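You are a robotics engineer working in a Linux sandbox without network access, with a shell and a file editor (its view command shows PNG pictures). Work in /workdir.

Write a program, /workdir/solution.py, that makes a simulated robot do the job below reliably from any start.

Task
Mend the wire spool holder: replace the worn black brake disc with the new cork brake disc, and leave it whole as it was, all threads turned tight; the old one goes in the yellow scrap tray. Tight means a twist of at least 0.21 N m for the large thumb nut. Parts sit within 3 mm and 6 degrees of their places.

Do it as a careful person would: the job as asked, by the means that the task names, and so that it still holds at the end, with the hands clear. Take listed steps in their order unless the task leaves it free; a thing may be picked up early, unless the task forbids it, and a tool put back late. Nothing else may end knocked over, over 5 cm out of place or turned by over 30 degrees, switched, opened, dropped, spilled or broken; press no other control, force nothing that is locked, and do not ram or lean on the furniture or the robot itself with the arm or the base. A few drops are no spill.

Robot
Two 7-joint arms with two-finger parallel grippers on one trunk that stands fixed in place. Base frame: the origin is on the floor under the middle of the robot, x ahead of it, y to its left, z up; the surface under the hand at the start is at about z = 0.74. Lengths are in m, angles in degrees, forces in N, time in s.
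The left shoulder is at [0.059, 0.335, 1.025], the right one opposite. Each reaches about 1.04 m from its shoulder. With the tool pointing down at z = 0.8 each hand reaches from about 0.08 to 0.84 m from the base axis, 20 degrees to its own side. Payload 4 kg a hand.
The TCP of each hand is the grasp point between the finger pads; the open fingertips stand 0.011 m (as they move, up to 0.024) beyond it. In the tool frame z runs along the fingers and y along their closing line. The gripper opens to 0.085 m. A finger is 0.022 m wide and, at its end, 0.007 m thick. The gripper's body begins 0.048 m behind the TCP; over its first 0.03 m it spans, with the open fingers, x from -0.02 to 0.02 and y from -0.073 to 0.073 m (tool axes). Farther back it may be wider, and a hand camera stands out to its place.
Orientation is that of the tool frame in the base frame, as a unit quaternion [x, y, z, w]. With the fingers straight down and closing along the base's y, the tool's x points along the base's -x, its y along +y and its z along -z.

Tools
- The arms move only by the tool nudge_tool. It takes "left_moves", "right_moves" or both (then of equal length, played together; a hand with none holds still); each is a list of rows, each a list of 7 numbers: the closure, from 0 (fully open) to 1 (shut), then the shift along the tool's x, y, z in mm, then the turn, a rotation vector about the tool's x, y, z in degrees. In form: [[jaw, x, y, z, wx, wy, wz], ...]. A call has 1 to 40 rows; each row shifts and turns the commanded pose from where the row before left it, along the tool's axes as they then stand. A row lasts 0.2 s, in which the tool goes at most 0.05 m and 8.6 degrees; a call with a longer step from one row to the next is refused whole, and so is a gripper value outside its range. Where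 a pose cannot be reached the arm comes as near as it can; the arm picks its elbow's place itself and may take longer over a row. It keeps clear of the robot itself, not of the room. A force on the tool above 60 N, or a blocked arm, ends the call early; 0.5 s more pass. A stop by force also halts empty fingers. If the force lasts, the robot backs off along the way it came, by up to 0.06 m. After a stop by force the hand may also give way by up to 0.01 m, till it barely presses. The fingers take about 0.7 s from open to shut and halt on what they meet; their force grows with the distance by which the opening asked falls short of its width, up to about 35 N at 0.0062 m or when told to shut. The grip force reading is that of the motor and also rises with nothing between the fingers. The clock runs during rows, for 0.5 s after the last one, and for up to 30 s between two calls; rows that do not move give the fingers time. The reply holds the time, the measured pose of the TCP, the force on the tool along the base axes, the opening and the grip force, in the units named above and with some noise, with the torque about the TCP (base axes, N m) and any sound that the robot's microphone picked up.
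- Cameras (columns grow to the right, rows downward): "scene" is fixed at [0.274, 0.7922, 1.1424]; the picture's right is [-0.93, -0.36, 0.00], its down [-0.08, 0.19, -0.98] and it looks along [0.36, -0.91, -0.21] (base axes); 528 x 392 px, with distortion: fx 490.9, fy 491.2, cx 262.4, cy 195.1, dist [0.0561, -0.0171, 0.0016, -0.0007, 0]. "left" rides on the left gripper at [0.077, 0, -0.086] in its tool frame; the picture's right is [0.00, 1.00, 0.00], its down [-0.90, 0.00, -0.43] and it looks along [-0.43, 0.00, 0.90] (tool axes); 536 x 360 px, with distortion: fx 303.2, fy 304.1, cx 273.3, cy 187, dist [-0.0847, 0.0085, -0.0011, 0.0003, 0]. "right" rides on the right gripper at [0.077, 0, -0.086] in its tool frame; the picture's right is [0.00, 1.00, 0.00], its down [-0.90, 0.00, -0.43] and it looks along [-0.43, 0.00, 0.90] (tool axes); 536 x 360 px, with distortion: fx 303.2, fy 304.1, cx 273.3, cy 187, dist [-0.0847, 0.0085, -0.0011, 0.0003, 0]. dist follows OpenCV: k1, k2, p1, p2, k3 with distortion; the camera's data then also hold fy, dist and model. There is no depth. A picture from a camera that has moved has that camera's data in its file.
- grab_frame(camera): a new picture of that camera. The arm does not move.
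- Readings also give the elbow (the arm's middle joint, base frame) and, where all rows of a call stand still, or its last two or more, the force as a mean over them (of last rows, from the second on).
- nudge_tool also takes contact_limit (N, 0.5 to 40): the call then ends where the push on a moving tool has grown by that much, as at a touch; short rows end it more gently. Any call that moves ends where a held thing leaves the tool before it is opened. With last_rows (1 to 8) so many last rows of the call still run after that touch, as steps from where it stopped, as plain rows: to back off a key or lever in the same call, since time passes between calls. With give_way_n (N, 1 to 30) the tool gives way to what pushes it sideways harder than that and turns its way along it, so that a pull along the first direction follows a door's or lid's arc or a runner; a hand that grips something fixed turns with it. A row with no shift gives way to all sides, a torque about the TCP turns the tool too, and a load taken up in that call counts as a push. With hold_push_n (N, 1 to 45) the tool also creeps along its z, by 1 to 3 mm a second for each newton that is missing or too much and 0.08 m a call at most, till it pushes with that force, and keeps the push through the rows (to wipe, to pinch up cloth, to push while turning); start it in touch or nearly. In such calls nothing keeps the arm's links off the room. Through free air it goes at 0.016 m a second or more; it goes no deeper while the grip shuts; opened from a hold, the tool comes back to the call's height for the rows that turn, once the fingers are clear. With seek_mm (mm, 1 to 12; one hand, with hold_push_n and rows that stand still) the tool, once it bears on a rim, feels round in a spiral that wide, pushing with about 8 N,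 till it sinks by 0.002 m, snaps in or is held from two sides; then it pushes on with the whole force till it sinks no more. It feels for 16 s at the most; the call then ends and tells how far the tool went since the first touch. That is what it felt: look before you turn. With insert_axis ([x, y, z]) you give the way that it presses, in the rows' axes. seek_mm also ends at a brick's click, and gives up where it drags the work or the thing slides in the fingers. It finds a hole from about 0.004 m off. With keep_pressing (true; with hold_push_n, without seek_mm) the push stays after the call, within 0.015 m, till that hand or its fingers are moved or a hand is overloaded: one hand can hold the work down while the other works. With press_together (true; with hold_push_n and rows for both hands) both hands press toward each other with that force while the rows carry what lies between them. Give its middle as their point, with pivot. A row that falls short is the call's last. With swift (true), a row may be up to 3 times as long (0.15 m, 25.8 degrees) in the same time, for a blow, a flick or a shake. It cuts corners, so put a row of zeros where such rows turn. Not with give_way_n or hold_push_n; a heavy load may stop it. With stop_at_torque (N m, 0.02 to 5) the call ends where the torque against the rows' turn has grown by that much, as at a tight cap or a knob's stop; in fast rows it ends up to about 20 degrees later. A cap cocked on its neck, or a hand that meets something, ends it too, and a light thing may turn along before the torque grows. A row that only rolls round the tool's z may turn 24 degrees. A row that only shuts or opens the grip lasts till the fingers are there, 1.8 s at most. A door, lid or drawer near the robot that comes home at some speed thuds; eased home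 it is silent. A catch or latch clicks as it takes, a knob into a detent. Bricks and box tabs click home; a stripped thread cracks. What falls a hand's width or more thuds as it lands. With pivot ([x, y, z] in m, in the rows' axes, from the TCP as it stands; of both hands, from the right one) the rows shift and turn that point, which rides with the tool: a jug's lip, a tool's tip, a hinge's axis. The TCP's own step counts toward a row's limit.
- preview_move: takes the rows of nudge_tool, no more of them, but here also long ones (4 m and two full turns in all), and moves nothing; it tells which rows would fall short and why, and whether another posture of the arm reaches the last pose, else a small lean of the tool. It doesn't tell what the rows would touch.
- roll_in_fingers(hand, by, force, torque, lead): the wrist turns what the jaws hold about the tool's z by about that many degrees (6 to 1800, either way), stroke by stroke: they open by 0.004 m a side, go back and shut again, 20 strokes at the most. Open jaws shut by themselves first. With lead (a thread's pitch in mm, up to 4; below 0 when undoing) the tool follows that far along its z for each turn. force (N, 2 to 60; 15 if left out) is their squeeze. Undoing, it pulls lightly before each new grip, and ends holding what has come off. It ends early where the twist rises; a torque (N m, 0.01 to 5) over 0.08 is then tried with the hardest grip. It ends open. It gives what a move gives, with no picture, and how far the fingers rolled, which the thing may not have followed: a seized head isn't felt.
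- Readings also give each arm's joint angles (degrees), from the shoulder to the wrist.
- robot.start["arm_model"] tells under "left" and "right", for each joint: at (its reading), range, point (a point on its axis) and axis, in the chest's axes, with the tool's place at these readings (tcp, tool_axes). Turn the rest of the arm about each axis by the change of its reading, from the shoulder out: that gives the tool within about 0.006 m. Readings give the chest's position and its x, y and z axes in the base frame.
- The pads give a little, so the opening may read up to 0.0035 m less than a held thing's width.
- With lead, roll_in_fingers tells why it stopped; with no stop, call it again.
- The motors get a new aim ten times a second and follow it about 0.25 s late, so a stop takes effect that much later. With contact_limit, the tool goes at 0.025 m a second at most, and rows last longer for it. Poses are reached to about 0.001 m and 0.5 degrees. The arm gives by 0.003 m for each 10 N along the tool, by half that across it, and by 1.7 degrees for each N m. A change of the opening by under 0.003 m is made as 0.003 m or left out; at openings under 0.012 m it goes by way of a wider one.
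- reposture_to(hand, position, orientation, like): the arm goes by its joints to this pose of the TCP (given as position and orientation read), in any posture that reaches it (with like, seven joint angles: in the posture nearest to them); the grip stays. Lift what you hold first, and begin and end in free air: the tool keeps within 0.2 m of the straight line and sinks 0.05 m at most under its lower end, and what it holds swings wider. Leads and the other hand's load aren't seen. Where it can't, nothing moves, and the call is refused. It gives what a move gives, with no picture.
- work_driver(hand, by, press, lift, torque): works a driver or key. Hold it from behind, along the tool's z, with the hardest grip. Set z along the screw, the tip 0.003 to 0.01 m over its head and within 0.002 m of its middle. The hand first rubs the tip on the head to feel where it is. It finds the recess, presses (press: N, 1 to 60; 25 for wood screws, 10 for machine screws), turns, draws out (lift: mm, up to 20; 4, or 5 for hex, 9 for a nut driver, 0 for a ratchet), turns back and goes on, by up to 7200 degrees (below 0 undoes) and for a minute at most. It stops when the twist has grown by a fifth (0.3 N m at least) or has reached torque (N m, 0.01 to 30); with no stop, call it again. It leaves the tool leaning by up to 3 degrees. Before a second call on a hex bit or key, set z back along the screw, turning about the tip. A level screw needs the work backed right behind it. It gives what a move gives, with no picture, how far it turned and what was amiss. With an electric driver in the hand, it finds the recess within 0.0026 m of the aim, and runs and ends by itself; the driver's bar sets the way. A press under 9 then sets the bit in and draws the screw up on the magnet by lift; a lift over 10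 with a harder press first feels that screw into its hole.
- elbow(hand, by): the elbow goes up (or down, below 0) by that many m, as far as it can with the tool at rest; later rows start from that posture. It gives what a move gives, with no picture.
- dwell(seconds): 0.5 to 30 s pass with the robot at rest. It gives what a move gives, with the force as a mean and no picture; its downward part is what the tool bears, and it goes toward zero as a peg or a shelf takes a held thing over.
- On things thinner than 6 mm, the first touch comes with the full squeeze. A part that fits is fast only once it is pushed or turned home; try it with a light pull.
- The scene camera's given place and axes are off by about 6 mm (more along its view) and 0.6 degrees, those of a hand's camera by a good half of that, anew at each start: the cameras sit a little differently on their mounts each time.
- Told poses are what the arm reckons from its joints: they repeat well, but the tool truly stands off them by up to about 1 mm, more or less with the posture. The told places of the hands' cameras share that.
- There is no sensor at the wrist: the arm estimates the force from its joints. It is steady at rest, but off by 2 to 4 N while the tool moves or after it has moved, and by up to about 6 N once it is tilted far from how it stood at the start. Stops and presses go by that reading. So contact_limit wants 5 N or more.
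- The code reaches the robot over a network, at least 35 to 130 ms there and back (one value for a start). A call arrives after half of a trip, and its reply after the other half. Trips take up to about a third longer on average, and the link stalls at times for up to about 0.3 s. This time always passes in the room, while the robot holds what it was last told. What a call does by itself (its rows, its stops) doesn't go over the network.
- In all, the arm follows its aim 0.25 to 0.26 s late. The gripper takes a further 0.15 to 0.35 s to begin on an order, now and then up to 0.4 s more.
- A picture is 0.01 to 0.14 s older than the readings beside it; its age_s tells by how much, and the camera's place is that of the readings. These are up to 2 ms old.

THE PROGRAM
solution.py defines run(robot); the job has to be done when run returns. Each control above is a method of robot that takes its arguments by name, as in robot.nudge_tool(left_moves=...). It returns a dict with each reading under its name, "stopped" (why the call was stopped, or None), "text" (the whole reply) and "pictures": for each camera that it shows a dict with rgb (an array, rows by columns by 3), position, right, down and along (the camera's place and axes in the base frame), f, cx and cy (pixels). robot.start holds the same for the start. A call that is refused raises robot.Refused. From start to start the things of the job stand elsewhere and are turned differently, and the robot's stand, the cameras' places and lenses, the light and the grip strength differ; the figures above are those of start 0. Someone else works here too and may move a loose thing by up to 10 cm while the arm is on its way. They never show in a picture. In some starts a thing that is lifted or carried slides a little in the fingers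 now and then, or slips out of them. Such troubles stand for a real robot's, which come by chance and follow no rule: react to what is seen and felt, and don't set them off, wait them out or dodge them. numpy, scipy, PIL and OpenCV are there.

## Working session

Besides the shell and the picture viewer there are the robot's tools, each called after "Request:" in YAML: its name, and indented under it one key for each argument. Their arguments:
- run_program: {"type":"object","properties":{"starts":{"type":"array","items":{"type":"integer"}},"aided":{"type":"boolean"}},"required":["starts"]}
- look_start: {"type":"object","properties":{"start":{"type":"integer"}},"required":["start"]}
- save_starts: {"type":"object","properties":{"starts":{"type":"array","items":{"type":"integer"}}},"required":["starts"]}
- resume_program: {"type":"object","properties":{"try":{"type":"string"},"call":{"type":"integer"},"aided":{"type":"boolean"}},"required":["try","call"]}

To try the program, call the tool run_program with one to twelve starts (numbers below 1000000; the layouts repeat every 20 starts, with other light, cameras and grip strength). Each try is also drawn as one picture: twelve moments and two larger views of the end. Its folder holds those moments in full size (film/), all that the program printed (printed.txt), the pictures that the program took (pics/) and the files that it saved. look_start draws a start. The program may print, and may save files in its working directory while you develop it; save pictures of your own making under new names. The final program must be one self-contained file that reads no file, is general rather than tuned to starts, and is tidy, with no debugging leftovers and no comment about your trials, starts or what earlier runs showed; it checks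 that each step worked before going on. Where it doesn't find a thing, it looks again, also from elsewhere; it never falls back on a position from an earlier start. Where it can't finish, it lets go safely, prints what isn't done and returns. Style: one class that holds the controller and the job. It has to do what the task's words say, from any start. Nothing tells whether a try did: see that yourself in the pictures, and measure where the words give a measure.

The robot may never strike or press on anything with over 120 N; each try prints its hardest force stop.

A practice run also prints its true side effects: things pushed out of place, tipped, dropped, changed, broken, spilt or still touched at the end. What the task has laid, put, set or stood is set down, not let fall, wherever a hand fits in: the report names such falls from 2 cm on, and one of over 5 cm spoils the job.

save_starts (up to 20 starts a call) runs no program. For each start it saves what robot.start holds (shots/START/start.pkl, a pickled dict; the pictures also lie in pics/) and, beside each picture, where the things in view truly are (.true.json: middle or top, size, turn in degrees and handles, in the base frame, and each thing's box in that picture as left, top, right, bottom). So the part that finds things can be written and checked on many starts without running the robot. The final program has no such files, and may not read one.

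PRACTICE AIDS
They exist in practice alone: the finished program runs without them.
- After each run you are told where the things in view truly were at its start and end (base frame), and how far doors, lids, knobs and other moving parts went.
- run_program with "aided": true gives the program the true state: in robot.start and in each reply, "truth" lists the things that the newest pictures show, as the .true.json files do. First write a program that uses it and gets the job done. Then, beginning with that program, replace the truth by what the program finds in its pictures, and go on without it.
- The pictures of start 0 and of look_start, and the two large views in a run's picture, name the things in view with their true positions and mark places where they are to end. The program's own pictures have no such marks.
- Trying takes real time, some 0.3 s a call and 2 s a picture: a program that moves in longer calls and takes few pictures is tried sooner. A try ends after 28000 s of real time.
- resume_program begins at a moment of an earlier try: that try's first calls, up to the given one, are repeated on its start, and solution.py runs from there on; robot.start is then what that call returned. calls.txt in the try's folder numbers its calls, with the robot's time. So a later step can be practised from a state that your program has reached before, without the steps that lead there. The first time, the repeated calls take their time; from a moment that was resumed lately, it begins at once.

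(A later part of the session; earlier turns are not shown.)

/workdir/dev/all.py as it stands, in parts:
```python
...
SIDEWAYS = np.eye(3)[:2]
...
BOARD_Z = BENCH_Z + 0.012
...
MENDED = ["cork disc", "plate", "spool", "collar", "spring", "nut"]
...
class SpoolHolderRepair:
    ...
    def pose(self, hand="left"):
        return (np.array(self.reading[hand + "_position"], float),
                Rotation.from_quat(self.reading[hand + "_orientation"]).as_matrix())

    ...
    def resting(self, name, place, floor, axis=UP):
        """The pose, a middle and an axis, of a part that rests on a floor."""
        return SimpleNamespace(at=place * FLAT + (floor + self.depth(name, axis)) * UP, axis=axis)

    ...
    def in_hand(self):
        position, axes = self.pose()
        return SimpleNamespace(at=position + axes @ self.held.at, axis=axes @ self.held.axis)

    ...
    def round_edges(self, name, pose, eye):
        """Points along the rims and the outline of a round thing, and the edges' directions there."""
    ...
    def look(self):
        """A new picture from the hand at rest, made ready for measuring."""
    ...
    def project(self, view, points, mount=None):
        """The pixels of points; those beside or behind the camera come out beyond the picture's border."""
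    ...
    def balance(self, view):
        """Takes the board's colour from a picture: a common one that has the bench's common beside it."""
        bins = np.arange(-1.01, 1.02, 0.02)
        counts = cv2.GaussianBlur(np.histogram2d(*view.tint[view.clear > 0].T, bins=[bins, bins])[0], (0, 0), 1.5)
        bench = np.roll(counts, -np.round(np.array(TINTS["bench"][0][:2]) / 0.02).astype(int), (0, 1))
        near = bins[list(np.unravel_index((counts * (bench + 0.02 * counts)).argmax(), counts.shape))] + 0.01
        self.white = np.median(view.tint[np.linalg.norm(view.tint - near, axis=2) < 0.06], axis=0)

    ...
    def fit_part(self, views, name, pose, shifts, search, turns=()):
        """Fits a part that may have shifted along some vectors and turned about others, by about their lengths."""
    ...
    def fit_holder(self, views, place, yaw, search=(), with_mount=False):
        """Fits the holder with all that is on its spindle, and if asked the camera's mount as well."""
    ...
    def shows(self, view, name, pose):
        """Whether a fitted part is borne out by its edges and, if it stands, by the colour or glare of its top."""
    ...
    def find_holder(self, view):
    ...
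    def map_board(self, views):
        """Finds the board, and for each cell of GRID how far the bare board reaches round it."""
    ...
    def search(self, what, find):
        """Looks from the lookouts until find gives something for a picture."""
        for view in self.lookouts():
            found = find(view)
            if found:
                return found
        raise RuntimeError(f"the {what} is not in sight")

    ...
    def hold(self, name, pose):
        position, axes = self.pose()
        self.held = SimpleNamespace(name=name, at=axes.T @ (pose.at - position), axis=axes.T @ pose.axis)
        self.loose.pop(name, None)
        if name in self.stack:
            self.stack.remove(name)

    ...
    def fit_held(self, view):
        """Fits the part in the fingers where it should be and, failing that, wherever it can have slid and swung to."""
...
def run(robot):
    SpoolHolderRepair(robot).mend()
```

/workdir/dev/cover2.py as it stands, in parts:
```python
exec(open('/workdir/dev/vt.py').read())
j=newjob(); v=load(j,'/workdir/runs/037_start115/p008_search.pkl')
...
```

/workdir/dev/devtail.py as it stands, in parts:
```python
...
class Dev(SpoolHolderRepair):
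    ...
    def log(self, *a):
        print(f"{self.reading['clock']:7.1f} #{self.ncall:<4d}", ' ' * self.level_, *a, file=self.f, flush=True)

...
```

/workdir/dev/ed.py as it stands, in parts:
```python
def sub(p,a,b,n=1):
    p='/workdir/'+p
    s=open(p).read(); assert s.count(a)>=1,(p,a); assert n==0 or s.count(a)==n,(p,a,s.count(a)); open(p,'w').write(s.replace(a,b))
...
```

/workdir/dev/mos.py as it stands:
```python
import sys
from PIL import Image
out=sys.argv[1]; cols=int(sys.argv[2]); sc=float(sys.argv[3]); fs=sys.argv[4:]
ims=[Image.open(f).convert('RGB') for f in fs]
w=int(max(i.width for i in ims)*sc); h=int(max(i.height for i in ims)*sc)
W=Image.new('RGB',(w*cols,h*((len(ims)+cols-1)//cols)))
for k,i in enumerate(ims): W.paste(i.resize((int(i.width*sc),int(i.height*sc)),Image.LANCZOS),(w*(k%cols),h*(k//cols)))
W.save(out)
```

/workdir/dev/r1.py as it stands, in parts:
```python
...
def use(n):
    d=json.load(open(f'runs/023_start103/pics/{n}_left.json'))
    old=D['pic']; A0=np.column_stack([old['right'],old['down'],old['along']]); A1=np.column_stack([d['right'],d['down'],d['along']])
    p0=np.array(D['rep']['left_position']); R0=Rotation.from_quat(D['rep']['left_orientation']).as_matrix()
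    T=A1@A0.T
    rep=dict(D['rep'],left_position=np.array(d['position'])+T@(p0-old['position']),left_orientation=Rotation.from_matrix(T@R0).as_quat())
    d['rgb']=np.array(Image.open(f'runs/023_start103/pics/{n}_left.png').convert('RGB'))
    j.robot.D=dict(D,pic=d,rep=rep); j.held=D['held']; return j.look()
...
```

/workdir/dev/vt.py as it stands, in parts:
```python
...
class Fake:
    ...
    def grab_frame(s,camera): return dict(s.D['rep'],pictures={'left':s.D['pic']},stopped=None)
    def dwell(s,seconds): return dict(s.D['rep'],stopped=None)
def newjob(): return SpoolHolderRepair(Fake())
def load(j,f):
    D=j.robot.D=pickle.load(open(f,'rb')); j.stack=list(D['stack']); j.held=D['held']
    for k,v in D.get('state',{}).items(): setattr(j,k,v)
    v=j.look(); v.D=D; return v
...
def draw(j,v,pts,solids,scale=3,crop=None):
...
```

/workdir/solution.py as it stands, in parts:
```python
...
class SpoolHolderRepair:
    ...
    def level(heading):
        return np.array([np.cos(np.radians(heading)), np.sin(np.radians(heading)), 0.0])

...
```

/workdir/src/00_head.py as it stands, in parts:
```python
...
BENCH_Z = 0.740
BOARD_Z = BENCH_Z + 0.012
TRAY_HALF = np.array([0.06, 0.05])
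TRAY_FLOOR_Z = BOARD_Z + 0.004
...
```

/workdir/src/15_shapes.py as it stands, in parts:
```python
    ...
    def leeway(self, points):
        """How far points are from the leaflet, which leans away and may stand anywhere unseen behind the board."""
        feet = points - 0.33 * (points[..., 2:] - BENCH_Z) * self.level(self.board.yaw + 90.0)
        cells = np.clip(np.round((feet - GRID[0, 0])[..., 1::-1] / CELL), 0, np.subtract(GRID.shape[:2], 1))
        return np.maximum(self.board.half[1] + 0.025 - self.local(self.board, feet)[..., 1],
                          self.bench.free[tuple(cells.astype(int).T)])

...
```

```bash
cd /workdir; cat > /tmp/e7.py <<'E'
import sys; sys.path.insert(0,'/workdir/dev')
from ed import *
sub('src/15_shapes.py','''        feet = points - 0.33 * (points[..., 2:] - BENCH_Z) * self.level(self.board.yaw + 90.0)''','''        feet = points - LEAFLET_SLOPE * (points[..., 2:] - BENCH_Z) * self.level(self.board.yaw + 90.0)''')
sub('src/15_shapes.py','self.board.half[1] + 0.025 - self.local','self.board.half[1] + LEAFLET_GAP - self.local')
sub('src/00_head.py','''TRAY_HALF = ''','''LEAFLET_GAP = 0.025         # the least distance from the board to the leaflet behind it
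LEAFLET_SLOPE = 0.33        # the least by which the leaflet leans back for its height
TRAY_HALF = ''')
E
python /tmp/e7.py; awk 'length>120 {print FILENAME": "FNR}' src/*.py; dev/build.sh final; cp solution.py dev/final_v4.py; diff dev/final_v3.py dev/final_v4.py
```

```text
1513 solution.py
23a24,25
> LEAFLET_GAP = 0.025         # the least distance from the board to the leaflet behind it
> LEAFLET_SLOPE = 0.33        # the least by which the leaflet leans back for its height
81c83
< GRID = np.stack(np.meshgrid(np.arange(0.15, 1.0, CELL), np.arange(-0.55, 0.8, CELL), [0.0]), -1)[:, :, 0]
---
> GRID = np.stack(np.meshgrid(np.arange(0.15, 1.1, CELL), np.arange(-0.55, 0.8, CELL), [0.0]), -1)[:, :, 0]
123a126
>         self.bench = SimpleNamespace(seen=np.zeros(GRID.shape[:2], np.uint8), free=np.zeros(GRID.shape[:2]))
351,352c354,359
<     def behind_board(self, points):
<         return self.local(self.board, points)[..., 1] - self.board.half[1]
---
>     def leeway(self, points):
>         """How far points are from the leaflet, which leans away and may stand anywhere unseen behind the board."""
>         feet = points - LEAFLET_SLOPE * (points[..., 2:] - BENCH_Z) * self.level(self.board.yaw + 90.0)
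>         cells = np.clip(np.round((feet - GRID[0, 0])[..., 1::-1] / CELL), 0, np.subtract(GRID.shape[:2], 1))
>         return np.maximum(self.board.half[1] + LEAFLET_GAP - self.local(self.board, feet)[..., 1],
>                           self.bench.free[tuple(cells.astype(int).T)])
694a702,708
>     def map_bench(self, view):
>         """Adds what a picture shows of the bare bench, and finds how far each cell is from anything large."""
>         cells = (self.mapped(view, "bench", BENCH_Z) | self.mapped(view, "board", BOARD_Z)).astype(np.uint8)
>         self.bench.seen |= cv2.morphologyEx(cells, cv2.MORPH_OPEN, np.ones((5, 5), np.uint8))
>         cells = cv2.morphologyEx(self.bench.seen, cv2.MORPH_CLOSE, np.ones((35, 35), np.uint8))
>         self.bench.free = CELL * cv2.distanceTransform(cells, cv2.DIST_L2, 5)
> 
704c718
<             if 0.5 * size < patch.half[0] < 2.2 * size and self.behind_board(patch.at) < 0.05:
---
>             if 0.5 * size < patch.half[0] < 2.2 * size and self.leeway(patch.at + (BENCH_Z + 0.07) * UP) > 0:
752a767
>                     self.map_bench(views[-1])
806c821,822
<         things = [(beside_box(self.holder, FOOT_HALF), FOOT_Z),
---
>         things = [(np.where(points[:, 2] < BOARD_Z - 0.001, beside_box(self.board, self.board.half), 1.0), BOARD_Z),
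>                   (beside_box(self.holder, FOOT_HALF), FOOT_Z),
821,822c837
<         # The leaflet stands behind the board and leans away from it.
<         return min(least, (0.025 + 0.33 * (points[:, 2] - BENCH_Z) - self.behind_board(points)).min())
---
>         return min(least, self.leeway(points).min())
1405a1421
>             self.map_bench(view)
```

Request:
run_program:
  starts: [117,118,119,120,121]

```text
start 117: the program ran to its end; ended at 768 s after 435 calls; force stops 0; side effects: none; picture: runs/038_start117/film.png
truly, at the start (base frame, m): spool holder foot middle [0.464, 0.194, 0.831], turned -77.0 degrees; cork brake disc middle [0.434, 0.399, 0.756], turned 111.0 degrees; brass carrier plate middle [0.464, 0.194, 0.8], turned -77.0 degrees; small blue spool middle [0.464, 0.194, 0.831], turned -77.0 degrees; red clamp collar middle [0.464, 0.194, 0.864], turned -77.0 degrees; brake spring middle [0.464, 0.194, 0.882], turned -77.0 degrees; large thumb nut middle [0.464, 0.194, 0.9], turned -77.0 degrees; worn black brake disc middle [0.464, 0.194, 0.792], turned -77.0 degrees; scrap tray top [0.44, -0.006, 0.756], turned -92.0 degrees; yellow scrap tray middle [0.44, -0.006, 0.764], turned -92.0 degrees; spool holder board middle [0.446, 0.184, 0.746], turned -92.0 degrees
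truly, at the end (base frame, m): spool holder foot middle [0.464, 0.193, 0.831], turned -77.0 degrees; cork brake disc middle [0.465, 0.193, 0.792], turned 110.0 degrees; brass carrier plate middle [0.465, 0.193, 0.8], turned -77.0 degrees; small blue spool middle [0.465, 0.194, 0.831], turned -87.0 degrees; red clamp collar middle [0.465, 0.193, 0.864], turned -77.0 degrees; brake spring middle [0.464, 0.194, 0.882], turned -76.0 degrees; large thumb nut middle [0.464, 0.193, 0.9], turned -20.0 degrees; worn black brake disc middle [0.44, -0.004, 0.76], turned -76.0 degrees; scrap tray top [0.44, -0.007, 0.756], turned -92.0 degrees; spool holder board middle [0.446, 0.184, 0.746], turned -92.0 degrees; yellow scrap tray middle [0.44, -0.007, 0.764], turned -92.0 degrees; spool holder leaflet middle [0.787, 0.14, 0.873], turned -105.0 degrees
The cork disc is fitted, the nut is tight and the worn disc lies in the tray.

start 118: the program ran to its end; ended at 823 s after 502 calls; force stops 0; side effects: none; picture: runs/038_start118/film.png
truly, at the start (base frame, m): spool holder foot middle [0.537, 0.093, 0.831], turned -82.0 degrees; cork brake disc middle [0.491, 0.321, 0.756], turned -154.0 degrees; brass carrier plate middle [0.537, 0.093, 0.8], turned -82.0 degrees; small blue spool middle [0.537, 0.093, 0.831], turned -82.0 degrees; red clamp collar middle [0.537, 0.093, 0.864], turned -82.0 degrees; brake spring middle [0.537, 0.093, 0.882], turned -82.0 degrees; large thumb nut middle [0.537, 0.093, 0.9], turned -82.0 degrees; worn black brake disc middle [0.537, 0.093, 0.792], turned -82.0 degrees; scrap tray top [0.545, -0.084, 0.756], turned -94.0 degrees; spool holder board middle [0.56, 0.106, 0.746], turned -94.0 degrees
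truly, at the end (base frame, m): spool holder foot middle [0.537, 0.092, 0.831], turned -82.0 degrees; cork brake disc middle [0.538, 0.092, 0.792], turned -154.0 degrees; brass carrier plate middle [0.537, 0.092, 0.8], turned -79.0 degrees; small blue spool middle [0.538, 0.092, 0.831], turned -91.0 degrees; red clamp collar middle [0.538, 0.092, 0.864], turned -83.0 degrees; brake spring middle [0.539, 0.091, 0.882], turned -141.0 degrees; large thumb nut middle [0.537, 0.092, 0.9], turned -24.0 degrees; worn black brake disc middle [0.545, -0.084, 0.76], turned -76.0 degrees; scrap tray top [0.546, -0.085, 0.756], turned -94.0 degrees; spool holder board middle [0.56, 0.106, 0.746], turned -94.0 degrees; yellow scrap tray middle [0.546, -0.085, 0.764], turned -94.0 degrees
Setback: the spring has slid in the fingers.
The cork disc is fitted, the nut is tight and the worn disc lies in the tray.

start 119: the program ran to its end; ended at 783 s after 456 calls; force stops 0; side effects: none; picture: runs/038_start119/film.png
truly, at the start (base frame, m): spool holder foot middle [0.445, 0.126, 0.831], turned -110.0 degrees; cork brake disc middle [0.441, 0.297, 0.756], turned -56.0 degrees; brass carrier plate middle [0.445, 0.126, 0.8], turned -110.0 degrees; small blue spool middle [0.445, 0.126, 0.831], turned -110.0 degrees; red clamp collar middle [0.445, 0.126, 0.864], turned -110.0 degrees; brake spring middle [0.445, 0.126, 0.882], turned -110.0 degrees; large thumb nut middle [0.445, 0.126, 0.9], turned -110.0 degrees; worn black brake disc middle [0.445, 0.126, 0.792], turned -110.0 degrees; scrap tray top [0.476, -0.088, 0.756], turned -91.0 degrees; yellow scrap tray middle [0.476, -0.088, 0.764], turned -91.0 degrees; spool holder board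 middle [0.48, 0.102, 0.746], turned -91.0 degrees
truly, at the end (base frame, m): spool holder foot middle [0.445, 0.125, 0.831], turned -110.0 degrees; cork brake disc middle [0.445, 0.125, 0.792], turned -54.0 degrees; brass carrier plate middle [0.446, 0.125, 0.8], turned -107.0 degrees; small blue spool middle [0.445, 0.126, 0.831], turned -109.0 degrees; red clamp collar middle [0.445, 0.125, 0.864], turned -109.0 degrees; brake spring middle [0.446, 0.126, 0.882], turned -111.0 degrees; large thumb nut middle [0.445, 0.125, 0.9], turned -52.0 degrees; worn black brake disc middle [0.477, -0.089, 0.76], turned -106.0 degrees; scrap tray top [0.477, -0.091, 0.756], turned -91.0 degrees; spool holder board middle [0.481, 0.102, 0.746], turned -91.0 degrees; spool holder leaflet middle [0.808, 0.161, 0.873], turned -93.0 degrees; yellow scrap tray middle [0.477, -0.091, 0.764], turned -91.0 degrees
The cork disc is fitted, the nut is tight and the worn disc lies in the tray.

start 120: the program ran to its end; ended at 1910 s after 1052 calls; force stops 0; side effects: spool nut on the floor; picture: runs/038_start120/film.png
truly, at the start (base frame, m): spool holder foot middle [0.534, 0.094, 0.831], turned -75.0 degrees; cork brake disc middle [0.707, 0.181, 0.756], turned -54.0 degrees; brass carrier plate middle [0.534, 0.094, 0.8], turned -75.0 degrees; small blue spool middle [0.534, 0.094, 0.831], turned -75.0 degrees; red clamp collar middle [0.534, 0.094, 0.864], turned -75.0 degrees; brake spring middle [0.534, 0.094, 0.882], turned -75.0 degrees; large thumb nut middle [0.534, 0.094, 0.9], turned -75.0 degrees; worn black brake disc middle [0.534, 0.094, 0.792], turned -75.0 degrees; scrap tray top [0.587, -0.069, 0.756], turned -89.0 degrees
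truly, at the end (base frame, m): spool holder foot middle [0.534, 0.094, 0.831], turned -75.0 degrees; cork brake disc middle [0.535, 0.093, 0.792], turned -67.0 degrees; brass carrier plate middle [0.534, 0.093, 0.8], turned -84.0 degrees; small blue spool middle [0.534, 0.093, 0.831], turned -75.0 degrees; red clamp collar middle [0.535, 0.094, 0.864], turned -84.0 degrees; brake spring middle [0.534, 0.094, 0.882], turned -70.0 degrees; worn black brake disc middle [0.588, -0.069, 0.76], turned -55.0 degrees; scrap tray top [0.589, -0.072, 0.756], turned -89.0 degrees; spool holder board middle [0.584, 0.121, 0.746], turned -89.0 degrees; yellow scrap tray middle [0.589, -0.072, 0.764], turned -89.0 degrees; spool holder leaflet middle [0.909, 0.041, 0.873], turned -95.0 degrees
Setback: the nut slipped out of the fingers.
Setback: the nut is no longer where it was.
Setback: the nut is not in sight.
Setback: the nut is not in sight.
Setback: the nut is no longer where it was.
Setback: the nut is no longer where it was.
Setback: the nut is no longer where it was.
Setback: the nut is not in sight.
Setback: the nut is no longer where it was.
Setback: the nut is not in sight.
Setback: the nut is not in sight.
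Setback: the nut is not in sight.
Setback: the nut is not in sight.
Not done: the nut is not back on the spindle; the nut has not been tightened.

start 121: the program ran to its end; ended at 867 s after 516 calls; force stops 0; side effects: none; picture: runs/038_start121/film.png
truly, at the start (base frame, m): spool holder foot middle [0.502, 0.09, 0.831], turned -115.0 degrees; cork brake disc middle [0.455, 0.331, 0.756], turned -7.0 degrees; brass carrier plate middle [0.502, 0.09, 0.8], turned -115.0 degrees; small blue spool middle [0.502, 0.09, 0.831], turned -115.0 degrees; red clamp collar middle [0.502, 0.09, 0.864], turned -115.0 degrees; brake spring middle [0.502, 0.09, 0.882], turned -115.0 degrees; large thumb nut middle [0.502, 0.09, 0.9], turned -115.0 degrees; worn black brake disc middle [0.502, 0.09, 0.792], turned -115.0 degrees; scrap tray top [0.506, -0.11, 0.756], turned -92.0 degrees; spool holder board middle [0.513, 0.08, 0.746], turned -92.0 degrees; yellow scrap tray middle [0.506, -0.11, 0.764], turned -92.0 degrees
truly, at the end (base frame, m): spool holder foot middle [0.502, 0.091, 0.831], turned -115.0 degrees; cork brake disc middle [0.503, 0.09, 0.792], turned -9.0 degrees; brass carrier plate middle [0.502, 0.09, 0.8], turned -110.0 degrees; small blue spool middle [0.503, 0.09, 0.831], turned -105.0 degrees; red clamp collar middle [0.503, 0.09, 0.864], turned -115.0 degrees; brake spring middle [0.502, 0.091, 0.882], turned -114.0 degrees; large thumb nut middle [0.502, 0.091, 0.9], turned -55.0 degrees; worn black brake disc middle [0.506, -0.108, 0.76], turned -143.0 degrees; scrap tray top [0.506, -0.11, 0.756], turned -92.0 degrees; spool holder board middle [0.513, 0.08, 0.746], turned -92.0 degrees; yellow scrap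 tray middle [0.506, -0.11, 0.764], turned -92.0 degrees
truly, parts that move: brown mailer right inner wall turns from 90 (shut) to 0 (open) degrees: -0 at the start, -0 to -0 on the way, -0 at the end; brown mailer right wall top turns from 90 (shut) to 0 (open) degrees: -0 at the start, -0 to -0 on the way, -0 at the end; brown mailer right outer wall turns from 90 (shut) to 0 (open) degrees: -0 at the start, -0 to -0 on the way, -0 at the end
Setback: the spool slipped out of the fingers.
The cork disc is fitted, the nut is tight and the worn disc lies in the tray.
```

View /workdir/runs/038_start120/film.png

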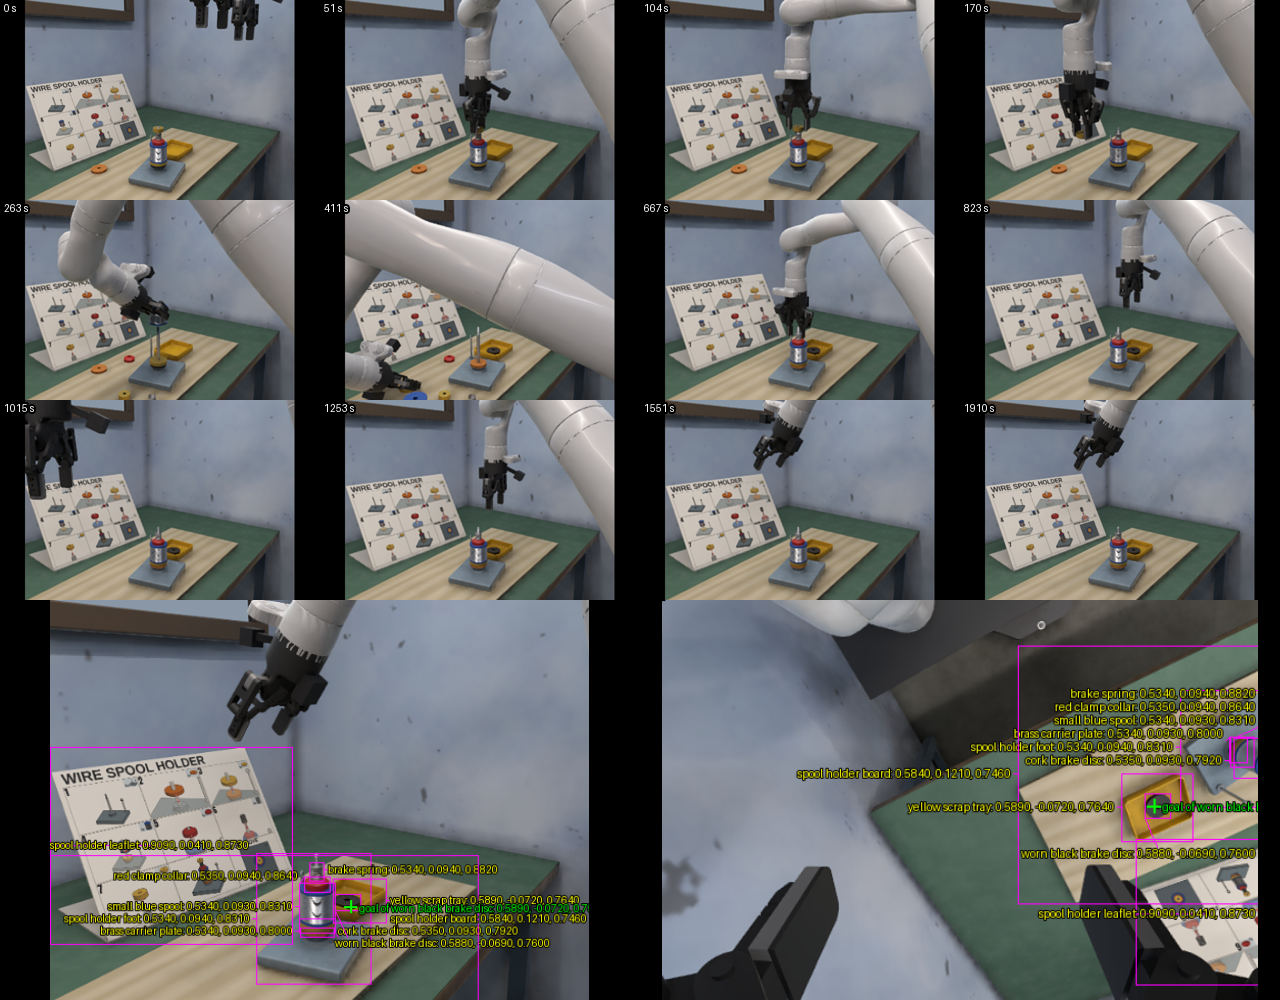

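```bash
cd /workdir; sed -n 70,125p runs/038_start120/calls.txt | tr '\n' ';'; echo; ls runs/038_start120/pics/*.png | xargs -n1 basename | tr '\n' ' ' | sed 's/_left.png//g'; grep -c . runs/038_start120/calls.txt; grep -n reposture runs/038_start120/calls.txt | tr '\n' ';'
```

```text
70 146.9 s nudge_tool;71 151.7 s nudge_tool;72 153.3 s nudge_tool;73 158.1 s nudge_tool;74 159.1 s nudge_tool;75 160.3 s nudge_tool;76 161.3 s dwell;77 161.4 s grab_frame;78 164.8 s nudge_tool;79 166.8 s nudge_tool;80 169.6 s elbow;81 171.0 s nudge_tool;82 172.1 s dwell;83 172.1 s grab_frame;84 175.4 s nudge_tool;85 176.8 s nudge_tool;86 177.9 s nudge_tool;87 179.0 s dwell;88 179.1 s grab_frame;89 180.9 s nudge_tool;90 183.2 s nudge_tool;91 185.6 s elbow;92 186.3 s nudge_tool;93 187.4 s dwell;94 187.5 s grab_frame;95 188.7 s nudge_tool;96 191.5 s nudge_tool;97 192.5 s nudge_tool;98 193.9 s nudge_tool;99 196.8 s nudge_tool;100 197.9 s dwell;101 197.9 s grab_frame;102 199.2 s nudge_tool;103 201.0 s nudge_tool;104 202.3 s nudge_tool;105 203.4 s dwell;106 203.5 s grab_frame;107 206.7 s nudge_tool;108 207.9 s nudge_tool;109 208.9 s nudge_tool;110 210.0 s dwell;111 210.1 s grab_frame;112 211.7 s nudge_tool;113 213.3 s nudge_tool;114 214.1 s nudge_tool;115 215.2 s dwell;116 215.3 s grab_frame;117 216.4 s nudge_tool;118 220.0 s nudge_tool;119 221.0 s nudge_tool;120 221.9 s nudge_tool;121 222.9 s nudge_tool;122 223.9 s nudge_tool;123 225.6 s nudge_tool;124 229.0 s nudge_tool;125 230.0 s dwell;
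000 000_right.png 000_scene.png 007 011 017 021 026 031 035 1003 1006 100 1011 1015 1019 1022 1025 1028 1031 1037 1041 1045 1048 1053 1058 1066 1069 1074 1077 107 1081 1084 1087 1090 1093 1097 1101 1105 1108 1112 1116 1119 113 119 127 133 139 144 155 161 166 172 180 185 191 196 207 212 217 222 231 238 242 247 252 255 263 268 278 283 285 290 295 305 310 312 320 326 338 343 345 350 355 367 372 374 379 384 396 401 403 411 418 430 435 443 446 452 456 460 467 476 481 490 493 496 499 502 505 508 514 519 527 530 535 540 544 547 550 553 556 562 566 570 573 579 584 592 595 600 604 609 615 624 630 638 641 646 649 652 655 659 662 665 669 673 677 683 693 698 706 709 714 717 721 724 727 730 733 737 741 745 752 761 766 774 777 783 787 791 794 797 800 803 806 811 817 825 828 833 836 839 842 845 848 851 856 860 864 870 879 884 893 896 901 904 907 910 913 916 919 923 927 931 935 940 945 953 956 959 962 965 968 973 977 981 985 990 995 1052
2:2 5.0 s reposture_to;380:380 601.5 s reposture_to;392:392 620.4 s reposture_to;424:424 683.6 s reposture_to;436:436 702.8 s reposture_to;460:460 741.0 s reposture_to;472:472 759.8 s reposture_to;522:522 865.1 s reposture_to;534:534 886.7 s reposture_to;566:566 948.9 s reposture_to;578:578 971.3 s reposture_to;632:632 1084.0 s reposture_to;644:644 1102.8 s reposture_to;698:698 1217.4 s reposture_to;710:710 1239.2 s reposture_to;747:747 1314.6 s reposture_to;759:759 1332.2 s reposture_to;813:813 1446.0 s reposture_to;825:825 1464.5 s reposture_to;872:872 1563.3 s reposture_to;884:884 1585.1 s reposture_to;921:921 1652.9 s reposture_to;933:933 1671.8 s reposture_to;983:983 1771.0 s reposture_to;995:995 1793.6 s reposture_to;
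```

```bash
cd /workdir; cat > dev/pics_at.py <<'E'
import sys,glob,re,subprocess
d,a,b=sys.argv[1],int(sys.argv[2]),int(sys.argv[3])
calls=[l.split() for l in open(d+'/calls.txt')]
g=[c for c in calls if c[3]=='grab_frame']
p=sorted([f for f in glob.glob(d+'/pics/*_left.png') if '/000_' not in f],key=lambda f:int(re.search(r'(\d+)_left',f).group(1)))
sel=[(c,f) for c,f in zip(g,p) if a<=int(c[0])<=b]
print(len(g),len(p),[(c[0],c[1],f[-13:-9]) for c,f in sel])
subprocess.run(['python','/workdir/dev/mos.py','/workdir/v/a.png','4','0.75']+[f for c,f in sel])
E
sed -n 355,382p runs/038_start120/calls.txt | tr '\n' ';'; python dev/pics_at.py runs/038_start120 355 445
```

```text
355 562.2 s dwell;356 562.3 s grab_frame;357 563.5 s dwell;358 563.6 s grab_frame;359 564.5 s nudge_tool;360 566.9 s nudge_tool;361 567.9 s nudge_tool;362 568.9 s nudge_tool;363 569.9 s nudge_tool;364 570.9 s dwell;365 571.0 s grab_frame;366 572.5 s nudge_tool;367 575.1 s nudge_tool;368 576.8 s nudge_tool;369 581.4 s nudge_tool;370 582.1 s nudge_tool;371 583.2 s dwell;372 583.3 s grab_frame;373 584.9 s nudge_tool;374 587.0 s nudge_tool;375 588.4 s nudge_tool;376 589.4 s nudge_tool;377 590.2 s nudge_tool;378 596.9 s nudge_tool;379 598.4 s nudge_tool;380 601.5 s reposture_to;381 602.3 s nudge_tool;382 603.3 s dwell;217 217 [('356', '562.3', '/401'), ('358', '563.6', '/403'), ('365', '571.0', '/411'), ('372', '583.3', '/418'), ('383', '603.4', '/430'), ('388', '612.5', '/435'), ('396', '623.1', '/443'), ('399', '626.2', '/446'), ('404', '634.6', '/452'), ('408', '643.4', '/456'), ('412', '649.0', '/460'), ('418', '666.9', '/467'), ('427', '685.5', '/476'), ('432', '694.8', '/481'), ('440', '705.5', '/490'), ('443', '708.5', '/493')]
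```

View /workdir/v/a.png

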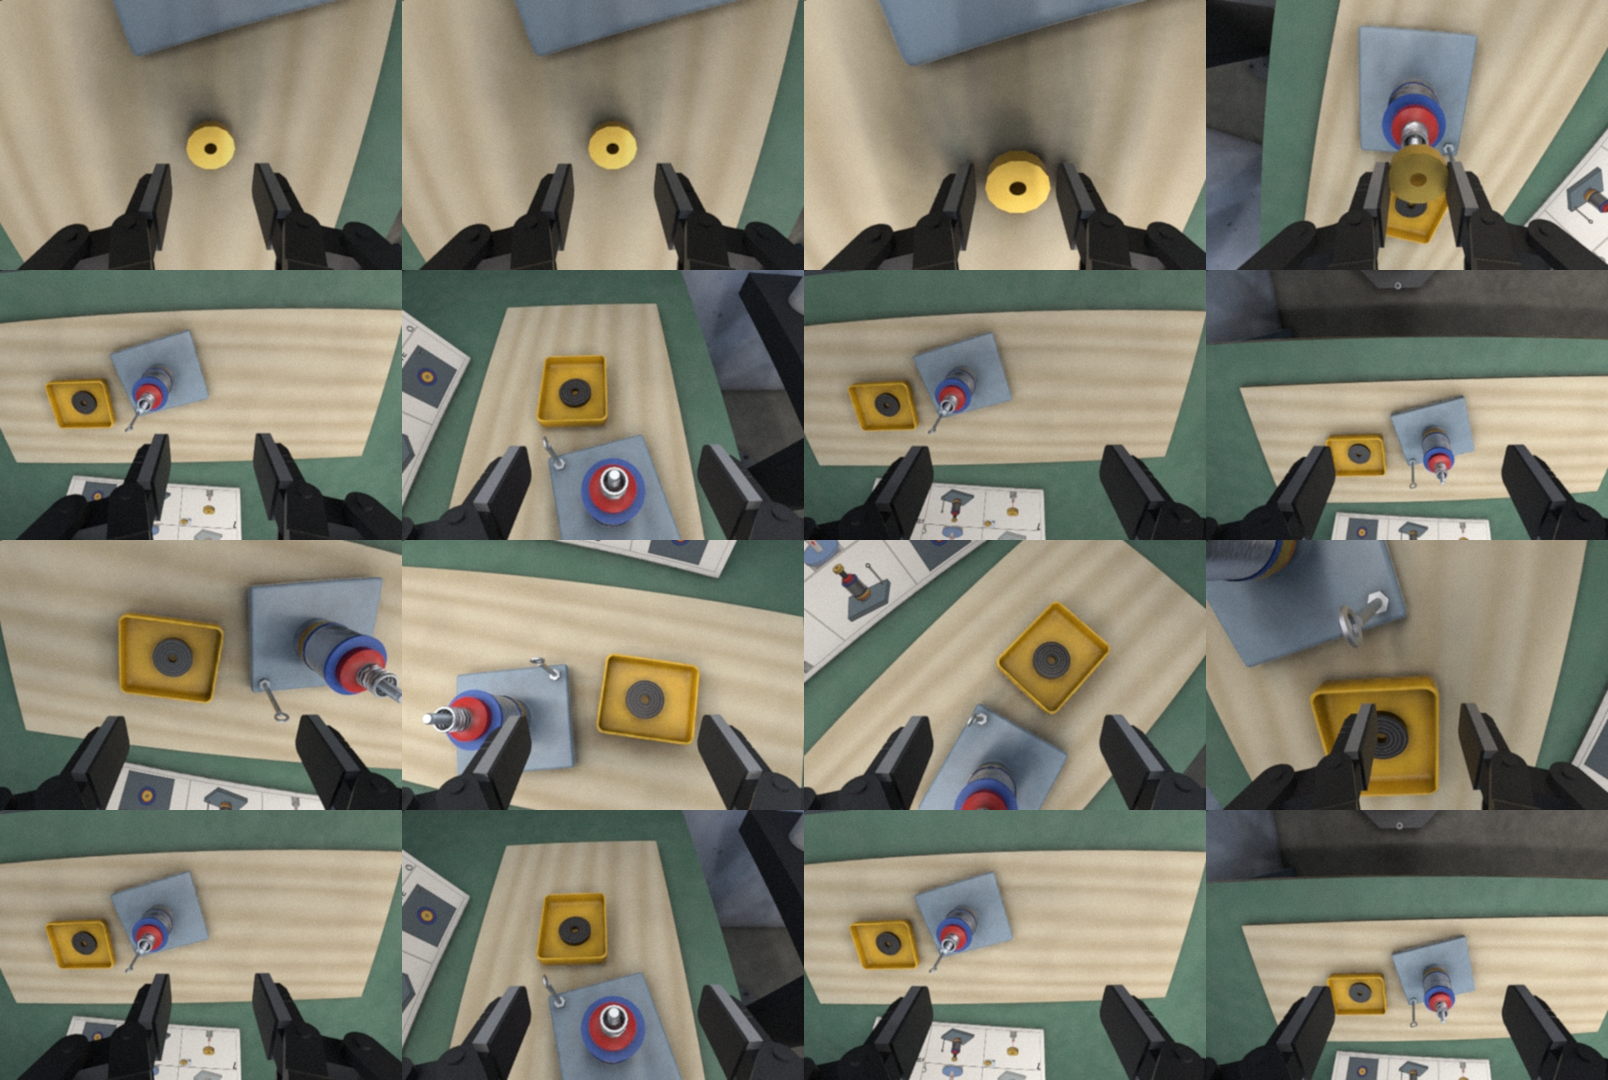

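```bash
cd /workdir; cat > solution.py <<'E'
def run(robot):
    print(robot.start.get("text"))
    print({k: v for k, v in robot.start.items() if k in ("stopped", "clock")})
    for i in range(3):
        r = robot.grab_frame(camera="scene" if i != 1 else "left")
        print(r["clock"], [(t["name"], t.get("centre"), t.get("tilt")) for t in r.get("truth", []) if "nut" in t["name"]])
    print(robot.dwell(seconds=1.0)["text"])
E
```

```text
(no output)
```

Request:
resume_program:
  try: "038_start120"
  call: 374
  aided: true

```text
start 120: the program crashed; ended at 587 s after 1 calls; force stops 0; side effects: none; picture: runs/039_start120/film.png
truly, at the start (base frame, m): spool holder foot middle [0.534, 0.094, 0.831], turned -75.0 degrees; cork brake disc middle [0.707, 0.181, 0.756], turned -54.0 degrees; brass carrier plate middle [0.534, 0.094, 0.8], turned -75.0 degrees; small blue spool middle [0.534, 0.094, 0.831], turned -75.0 degrees; red clamp collar middle [0.534, 0.094, 0.864], turned -75.0 degrees; brake spring middle [0.534, 0.094, 0.882], turned -75.0 degrees; large thumb nut middle [0.534, 0.094, 0.9], turned -75.0 degrees; worn black brake disc middle [0.534, 0.094, 0.792], turned -75.0 degrees; scrap tray top [0.587, -0.069, 0.756], turned -89.0 degrees
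truly, at the end (base frame, m): spool holder foot middle [0.534, 0.094, 0.831], turned -75.0 degrees; cork brake disc middle [0.535, 0.093, 0.792], turned -67.0 degrees; brass carrier plate middle [0.534, 0.093, 0.8], turned -84.0 degrees; small blue spool middle [0.534, 0.093, 0.831], turned -75.0 degrees; red clamp collar middle [0.535, 0.094, 0.864], turned -84.0 degrees; brake spring middle [0.534, 0.094, 0.882], turned -70.0 degrees; large thumb nut middle [0.602, 0.335, 0.769], turned -75.0 degrees; worn black brake disc middle [0.588, -0.069, 0.76], turned -55.0 degrees; scrap tray top [0.589, -0.072, 0.756], turned -89.0 degrees; spool holder board middle [0.584, 0.121, 0.746], turned -89.0 degrees; yellow scrap tray middle [0.589, -0.072, 0.764], turned -89.0 degrees; spool holder leaflet middle [0.909, 0.041, 0.873], turned -95.0 degrees
clock: 587.0
left_position: [0.5353, 0.1403, 0.9548]
left_orientation: [0.911, 0.412, -0.003, 0.002]
left_force: [0.4, -0.7, -0.1]
left_wrist_torque: [-0.03, -0.04, 0.01]
left_gripper_width: 0.0
left_gripper_force: 26.5
left_joint angles: [57.6, 46.2, 71.0, 82.1, -43.8, 82.3, -35.3]
left_elbow: [0.233, 0.0749, 1.312]
right_position: [0.2338, -0.3161, 1.2678]
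right_orientation: [0.234, 0.972, 0.0, 0.0]
right_force: [2.0, -0.3, 1.3]
right_wrist_torque: [0.01, 0.25, -0.16]
right_gripper_width: 0.0851
right_gripper_force: 0.1
right_joint angles: [9.7, -14.6, 3.2, 77.0, 0.9, 117.4, 146.7]
right_elbow: [-0.043, -0.3529, 1.4319]
left joints allow a turn about the tool's z of: [290.0, -150.0]
chest position: [0.0001, -0.0001, 1.0248]
chest axes: [[1.0, 0.0, 0.0], [0.0, 1.0, 0.0], [0.0, 0.0, 1.0]]
heard: thud
stopped in row 9 (left hand): the held thing left the tool; the commanded pose is now the measured one
{'stopped': 'stopped in row 9 (left hand): the held thing left the tool; the commanded pose is now the measured one', 'clock': 587.0}
Traceback (most recent call last):
  File "solution.py", line 6, in run
    print(r["clock"], [(t["name"], t.get("centre"), t.get("tilt")) for t in r.get("truth", []) if "nut" in t["name"]])
          ~^^^^^^^^^
KeyError: 'clock'
```

Request:
resume_program:
  try: "036_start115"
  call: 84
  aided: true

```text
start 115: the program crashed; ended at 177 s after 1 calls; force stops 0; side effects: spool nut is still touched; picture: runs/040_start115/film.png
truly, at the start (base frame, m): spool holder foot middle [0.639, 0.071, 0.831], turned -96.0 degrees; cork brake disc middle [0.781, 0.1, 0.756], turned 99.0 degrees; brass carrier plate middle [0.639, 0.071, 0.8], turned -96.0 degrees; small blue spool middle [0.639, 0.071, 0.831], turned -96.0 degrees; red clamp collar middle [0.639, 0.071, 0.864], turned -96.0 degrees; brake spring middle [0.639, 0.071, 0.882], turned -96.0 degrees; large thumb nut middle [0.639, 0.071, 0.9], turned -96.0 degrees; worn black brake disc middle [0.639, 0.071, 0.792], turned -96.0 degrees; scrap tray top [0.679, -0.125, 0.756], turned -91.0 degrees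; yellow scrap tray middle [0.679, -0.125, 0.764], turned -91.0 degrees
truly, at the end (base frame, m): spool holder foot middle [0.639, 0.071, 0.831], turned -96.0 degrees; cork brake disc middle [0.781, 0.1, 0.756], turned 99.0 degrees; brass carrier plate middle [0.639, 0.071, 0.8], turned -96.0 degrees; small blue spool middle [0.639, 0.071, 0.831], turned -96.0 degrees; red clamp collar middle [0.639, 0.071, 0.864], turned -96.0 degrees; brake spring middle [0.639, 0.071, 0.882], turned -96.0 degrees; large thumb nut middle [0.639, 0.07, 0.928], turned 144.0 degrees; worn black brake disc middle [0.639, 0.071, 0.792], turned -96.0 degrees; scrap tray top [0.679, -0.125, 0.756], turned -91.0 degrees; spool holder board middle [0.682, 0.065, 0.746], turned -91.0 degrees; yellow scrap tray middle [0.679, -0.125, 0.764], turned -91.0 degrees; spool holder leaflet middle [1.025, -0.033, 0.873], turned -97.0 degrees
clock: 177.2
left_position: [0.6386, 0.0709, 0.9468]
left_orientation: [0.709, -0.705, 0.002, -0.001]
left_force: [-0.8, 0.1, -1.0]
left_wrist_torque: [-0.02, -0.19, -0.04]
left_gripper_width: 0.0316
left_gripper_force: 36.2
left_joint angles: [7.5, 58.3, -54.2, 46.3, 43.6, 90.0, 46.3]
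left_elbow: [0.4131, 0.2909, 1.251]
right_position: [0.2338, -0.327, 1.2687]
right_orientation: [0.244, 0.97, 0.002, 0.0]
right_force: [-0.1, 0.3, -1.0]
right_wrist_torque: [0.06, -0.02, -0.04]
right_gripper_width: 0.0852
right_gripper_force: 0.0
right_joint angles: [1.5, -14.5, 0.7, 76.8, 0.0, 117.5, 151.0]
right_elbow: [-0.045, -0.3379, 1.4319]
left joints allow a turn about the tool's z of: [130.0, -240.0]
chest position: [0.0001, -0.0001, 1.0247]
chest axes: [[1.0, 0.0, 0.0], [0.0, 1.0, 0.0], [0.0, 0.0, 1.0]]
{'stopped': None, 'clock': 177.2}
Traceback (most recent call last):
  File "solution.py", line 6, in run
    print(r["clock"], [(t["name"], t.get("centre"), t.get("tilt")) for t in r.get("truth", []) if "nut" in t["name"]])
          ~^^^^^^^^^
KeyError: 'clock'
```

```bash
cd /workdir; cp dev/final_v4.py solution.py; grep -l "slipped out" runs/*/printed.txt | xargs grep -L DROP
```

```text
runs/013_start34/printed.txt
runs/018_start33/printed.txt
runs/018_start35/printed.txt
runs/029_start111/printed.txt
runs/036_start115/printed.txt
runs/038_start120/printed.txt
runs/038_start121/printed.txt
```

```bash
cd /workdir; cat > dev/png.py <<'E'
exec(open('/workdir/dev/vt.py').read())
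import json
from PIL import Image
_S=pickle.load(open('/workdir/shots/0/start.pkl','rb'))
_p=_S['pictures']['left']; _A=Rotation.from_quat(_S['left_orientation']).as_matrix()
_eye=_A.T@(np.array(_p['position'])-_S['left_position']); _ax=_A.T@np.column_stack([_p['right'],_p['down'],_p['along']])
def loadpng(j,f,width=0.0853):
    pic=json.load(open(f[:-4]+'.json')); pic['rgb']=np.array(Image.open(f).convert('RGB'))
    A=np.column_stack([pic['right'],pic['down'],pic['along']])@_ax.T
    rep={'left_position':list(np.array(pic['position'])-A@_eye),'left_orientation':list(Rotation.from_matrix(A).as_quat()),'left_gripper_width':width}
    j.robot.D=dict(rep=rep,pic=pic); return j.look()
def calibrated(d):
    j=newjob(); fs=sorted(glob.glob(d+'/pics/0*_left.png'))[1:7]; vs=[loadpng(j,f) for f in fs]
    j.balance(vs[0]); j.holder=j.find_holder(vs[0]) or j.find_holder(vs[1]); j.map_board(vs)
    h=max((j.fit_holder(vs[-4:],j.holder.at,j.holder.yaw+t,(0.014,0.014),True) for t in (0,180)),key=lambda e:e.support); j.mount=h.mount
    j.holder=j.fit_holder(vs[-5:],h.at,h.yaw,(0.002,0.002),True); j.mount=j.holder.mount
    j.tray=next(filter(None,map(j.find_tray,vs)),None)
    return j
E
cat > /tmp/t.py <<'E'
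exec(open('/workdir/dev/png.py').read())
np.set_printoptions(precision=4)
d='/workdir/runs/038_start120'; j=calibrated(d); print(j.holder)
j.stack=MENDED[:-1]
v=loadpng(j,d+'/pics/411_left.png',0.044); j.loose={}
p0,a0=j.pose(); n=j.fit_part([v],'nut',j.resting('nut',p0,BOARD_Z),0.005*SIDEWAYS,(2,2)); print(n); j.hold('nut',n); print(j.held)
v=loadpng(j,d+'/pics/418_left.png',0.0316); b=j.in_hand(); print('before',b, j.pose()[0])
f=j.fit_held(v); print('fit',f,(f.at-b.at)*1000,'shows',j.shows(v,'nut',f))
ims=[draw(j,v,j.round_edges('nut',q,v.eye)[0],{'nut':q},4,500) for q in (b,f)]
cv2.imwrite('/workdir/v/a.png',np.hstack(ims+[cv2.getRectSubPix(cv2.resize(v.lens['rgb'][...,::-1].copy(),None,fx=4,fy=4,interpolation=cv2.INTER_CUBIC),(500,500),tuple(float(x) for x in 4*j.project(v,b.at)))]))
E
python /tmp/t.py
```

```text
namespace(at=array([0.5351, 0.0948, 0.    ]), yaw=np.float64(-74.8492337511598), mount=array([-0.0033,  0.0029,  0.0088, -0.0038, -0.0012,  0.0058]), support=np.float64(0.6938644394474783))
namespace(at=array([0.5359, 0.2415, 0.759 ]), axis=array([0., 0., 1.]), support=np.float64(0.9873417721518988))
namespace(name='nut', at=array([ 0.0009, -0.    ,  0.0181]), axis=array([ 0.0009, -0.0015, -1.    ]))
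before namespace(at=array([0.536 , 0.0974, 0.9375]), axis=array([-0.0029, -0.001 ,  1.    ])) [0.5363 0.0965 0.9556]
fit namespace(at=array([0.5355, 0.0974, 0.9305]), axis=array([-0.0029, -0.001 ,  1.    ]), support=np.float64(0.9130434782608695)) [-0.5137  0.0257 -6.9567] shows True
```

View /workdir/v/a.png

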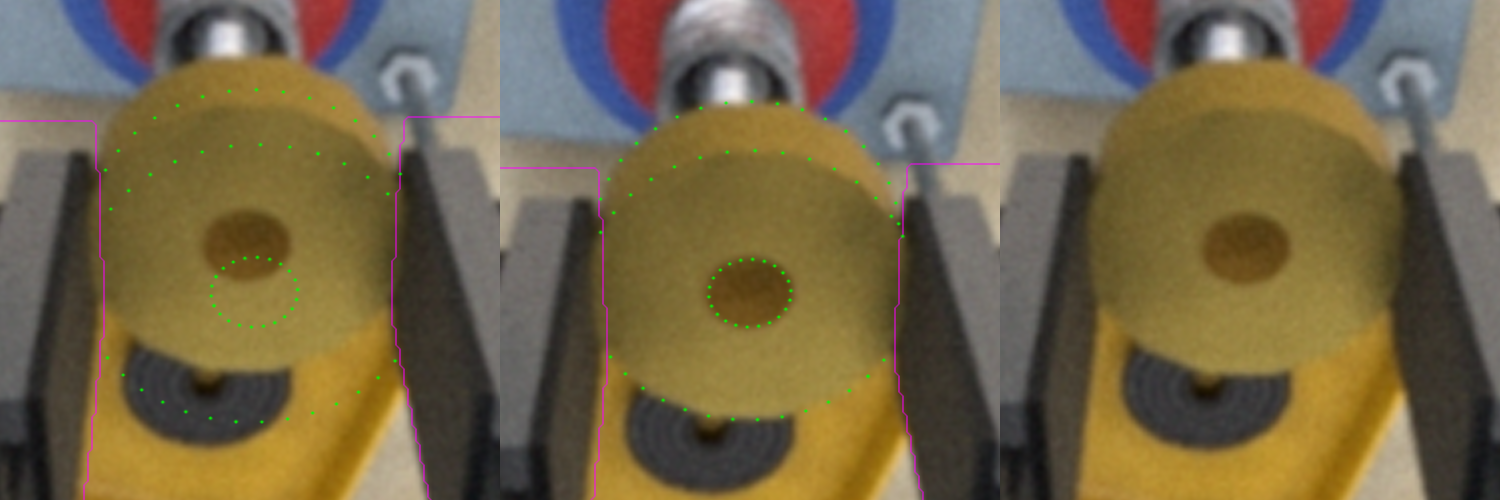

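```bash
cd /workdir; python - <<'E'
import glob,re,os,numpy as np
for d in sorted(glob.glob('runs/*_start*')):
    try: t=open(d+'/printed.txt').read()
    except: continue
    if 'DROP' in t or 'plan' in t: continue
    ev=[l for l in t.splitlines() if 'slid' in l or 'slipped' in l]
    big=[]
    if os.path.exists(d+'/log.txt'):
        where=''
        for l in open(d+'/log.txt'):
            m=re.search(r'> (take_off|put_on|undo_nut|start_nut|scrap|park|lift_off|lower_onto_spindle|hover|set_down)\b ?(\D*)',l)
            if m: where=m.group(1)
            m=re.search(r'^\s*(\S+).*< check_hold (None|\[.*?\])(.*?) cpu',l)
            if m:
                if m.group(2)=='None' or np.abs(np.array(m.group(2)[1:-1].split(),float)).max()>0.0028: big.append((m.group(1),where,m.group(2),m.group(3)))
            if 'left the tool' in l: big.append((l[:8],where,'LEFT',l[l.index('['):][:30]))
    if ev or big:
        print(d,ev)
        for b in big[:8]: print('    ',*b)
E
```

```text
runs/010_start14 []
     265.8 nu  LEFT [0.6632, 0.3698, 0.8237] F [-0
runs/010_start8 ['slid up nut [ 1.2  1.1 -3.2] 0']
runs/013_start34 ['Setback: the spool slipped out of the fingers.']
       261.3  lift_off LEFT [0.5826, 0.1693, 0.8963] F [0.
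runs/018_start33 ['Setback: the nut slipped out of the fingers.']
       152.2  set_down LEFT [0.5473, 0.0557, 0.9519] F [-0
     573.4 lower_onto_spindle [ 0.0011  0.0003 -0.0032]  ERR [ 0.1  0.2 -0.4] tilt 1
runs/018_start35 ['Setback: the spool slipped out of the fingers.']
     145.2 lift_off [ 0.0003  0.0008 -0.0032]  ERR [ 1.3  1.2 -0.1] tilt 0
       423.9  lower_onto_spindle LEFT [0.5834, 0.3214, 0.9208] F [-3
runs/023_start103 ['Setback: the plate has slid in the fingers.']
runs/024_start46 []
     338.3 set_down None  ERR [0.1 2.3 0.6] tilt 27
runs/024_start58 []
     291.9 set_down [ 0.     -0.0008 -0.003 ]  ERR [ 0.7  1.2 -1.1] tilt 1
     444.5 lower_onto_spindle [ 0.0011  0.0015 -0.0043]  ERR [1.4 1.  1.4] tilt 2
     509.5 lower_onto_spindle [0.0002 0.0024 0.0075]  ERR [-0.1  3.6  7.2] tilt 0
     517.0 lower_onto_spindle None  ERR [-0.8  3.6  7.4] tilt 2
     522.8 lower_onto_spindle [ 0.0002 -0.001  -0.0063]  ERR [-0.6  3.   1.4] tilt 1
runs/029_start111 ['Setback: the spool slipped out of the fingers.']
runs/033_start111 []
     281.0 hover [ 0.0005 -0.0131 -0.0235]  ERR [0.6 0.9 0.4] tilt 43
runs/036_start115 ['Setback: the nut slipped out of the fingers.']
runs/038_start118 ['Setback: the spring has slid in the fingers.']
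runs/038_start120 ['Setback: the nut slipped out of the fingers.']
runs/038_start121 ['Setback: the spool slipped out of the fingers.']
```

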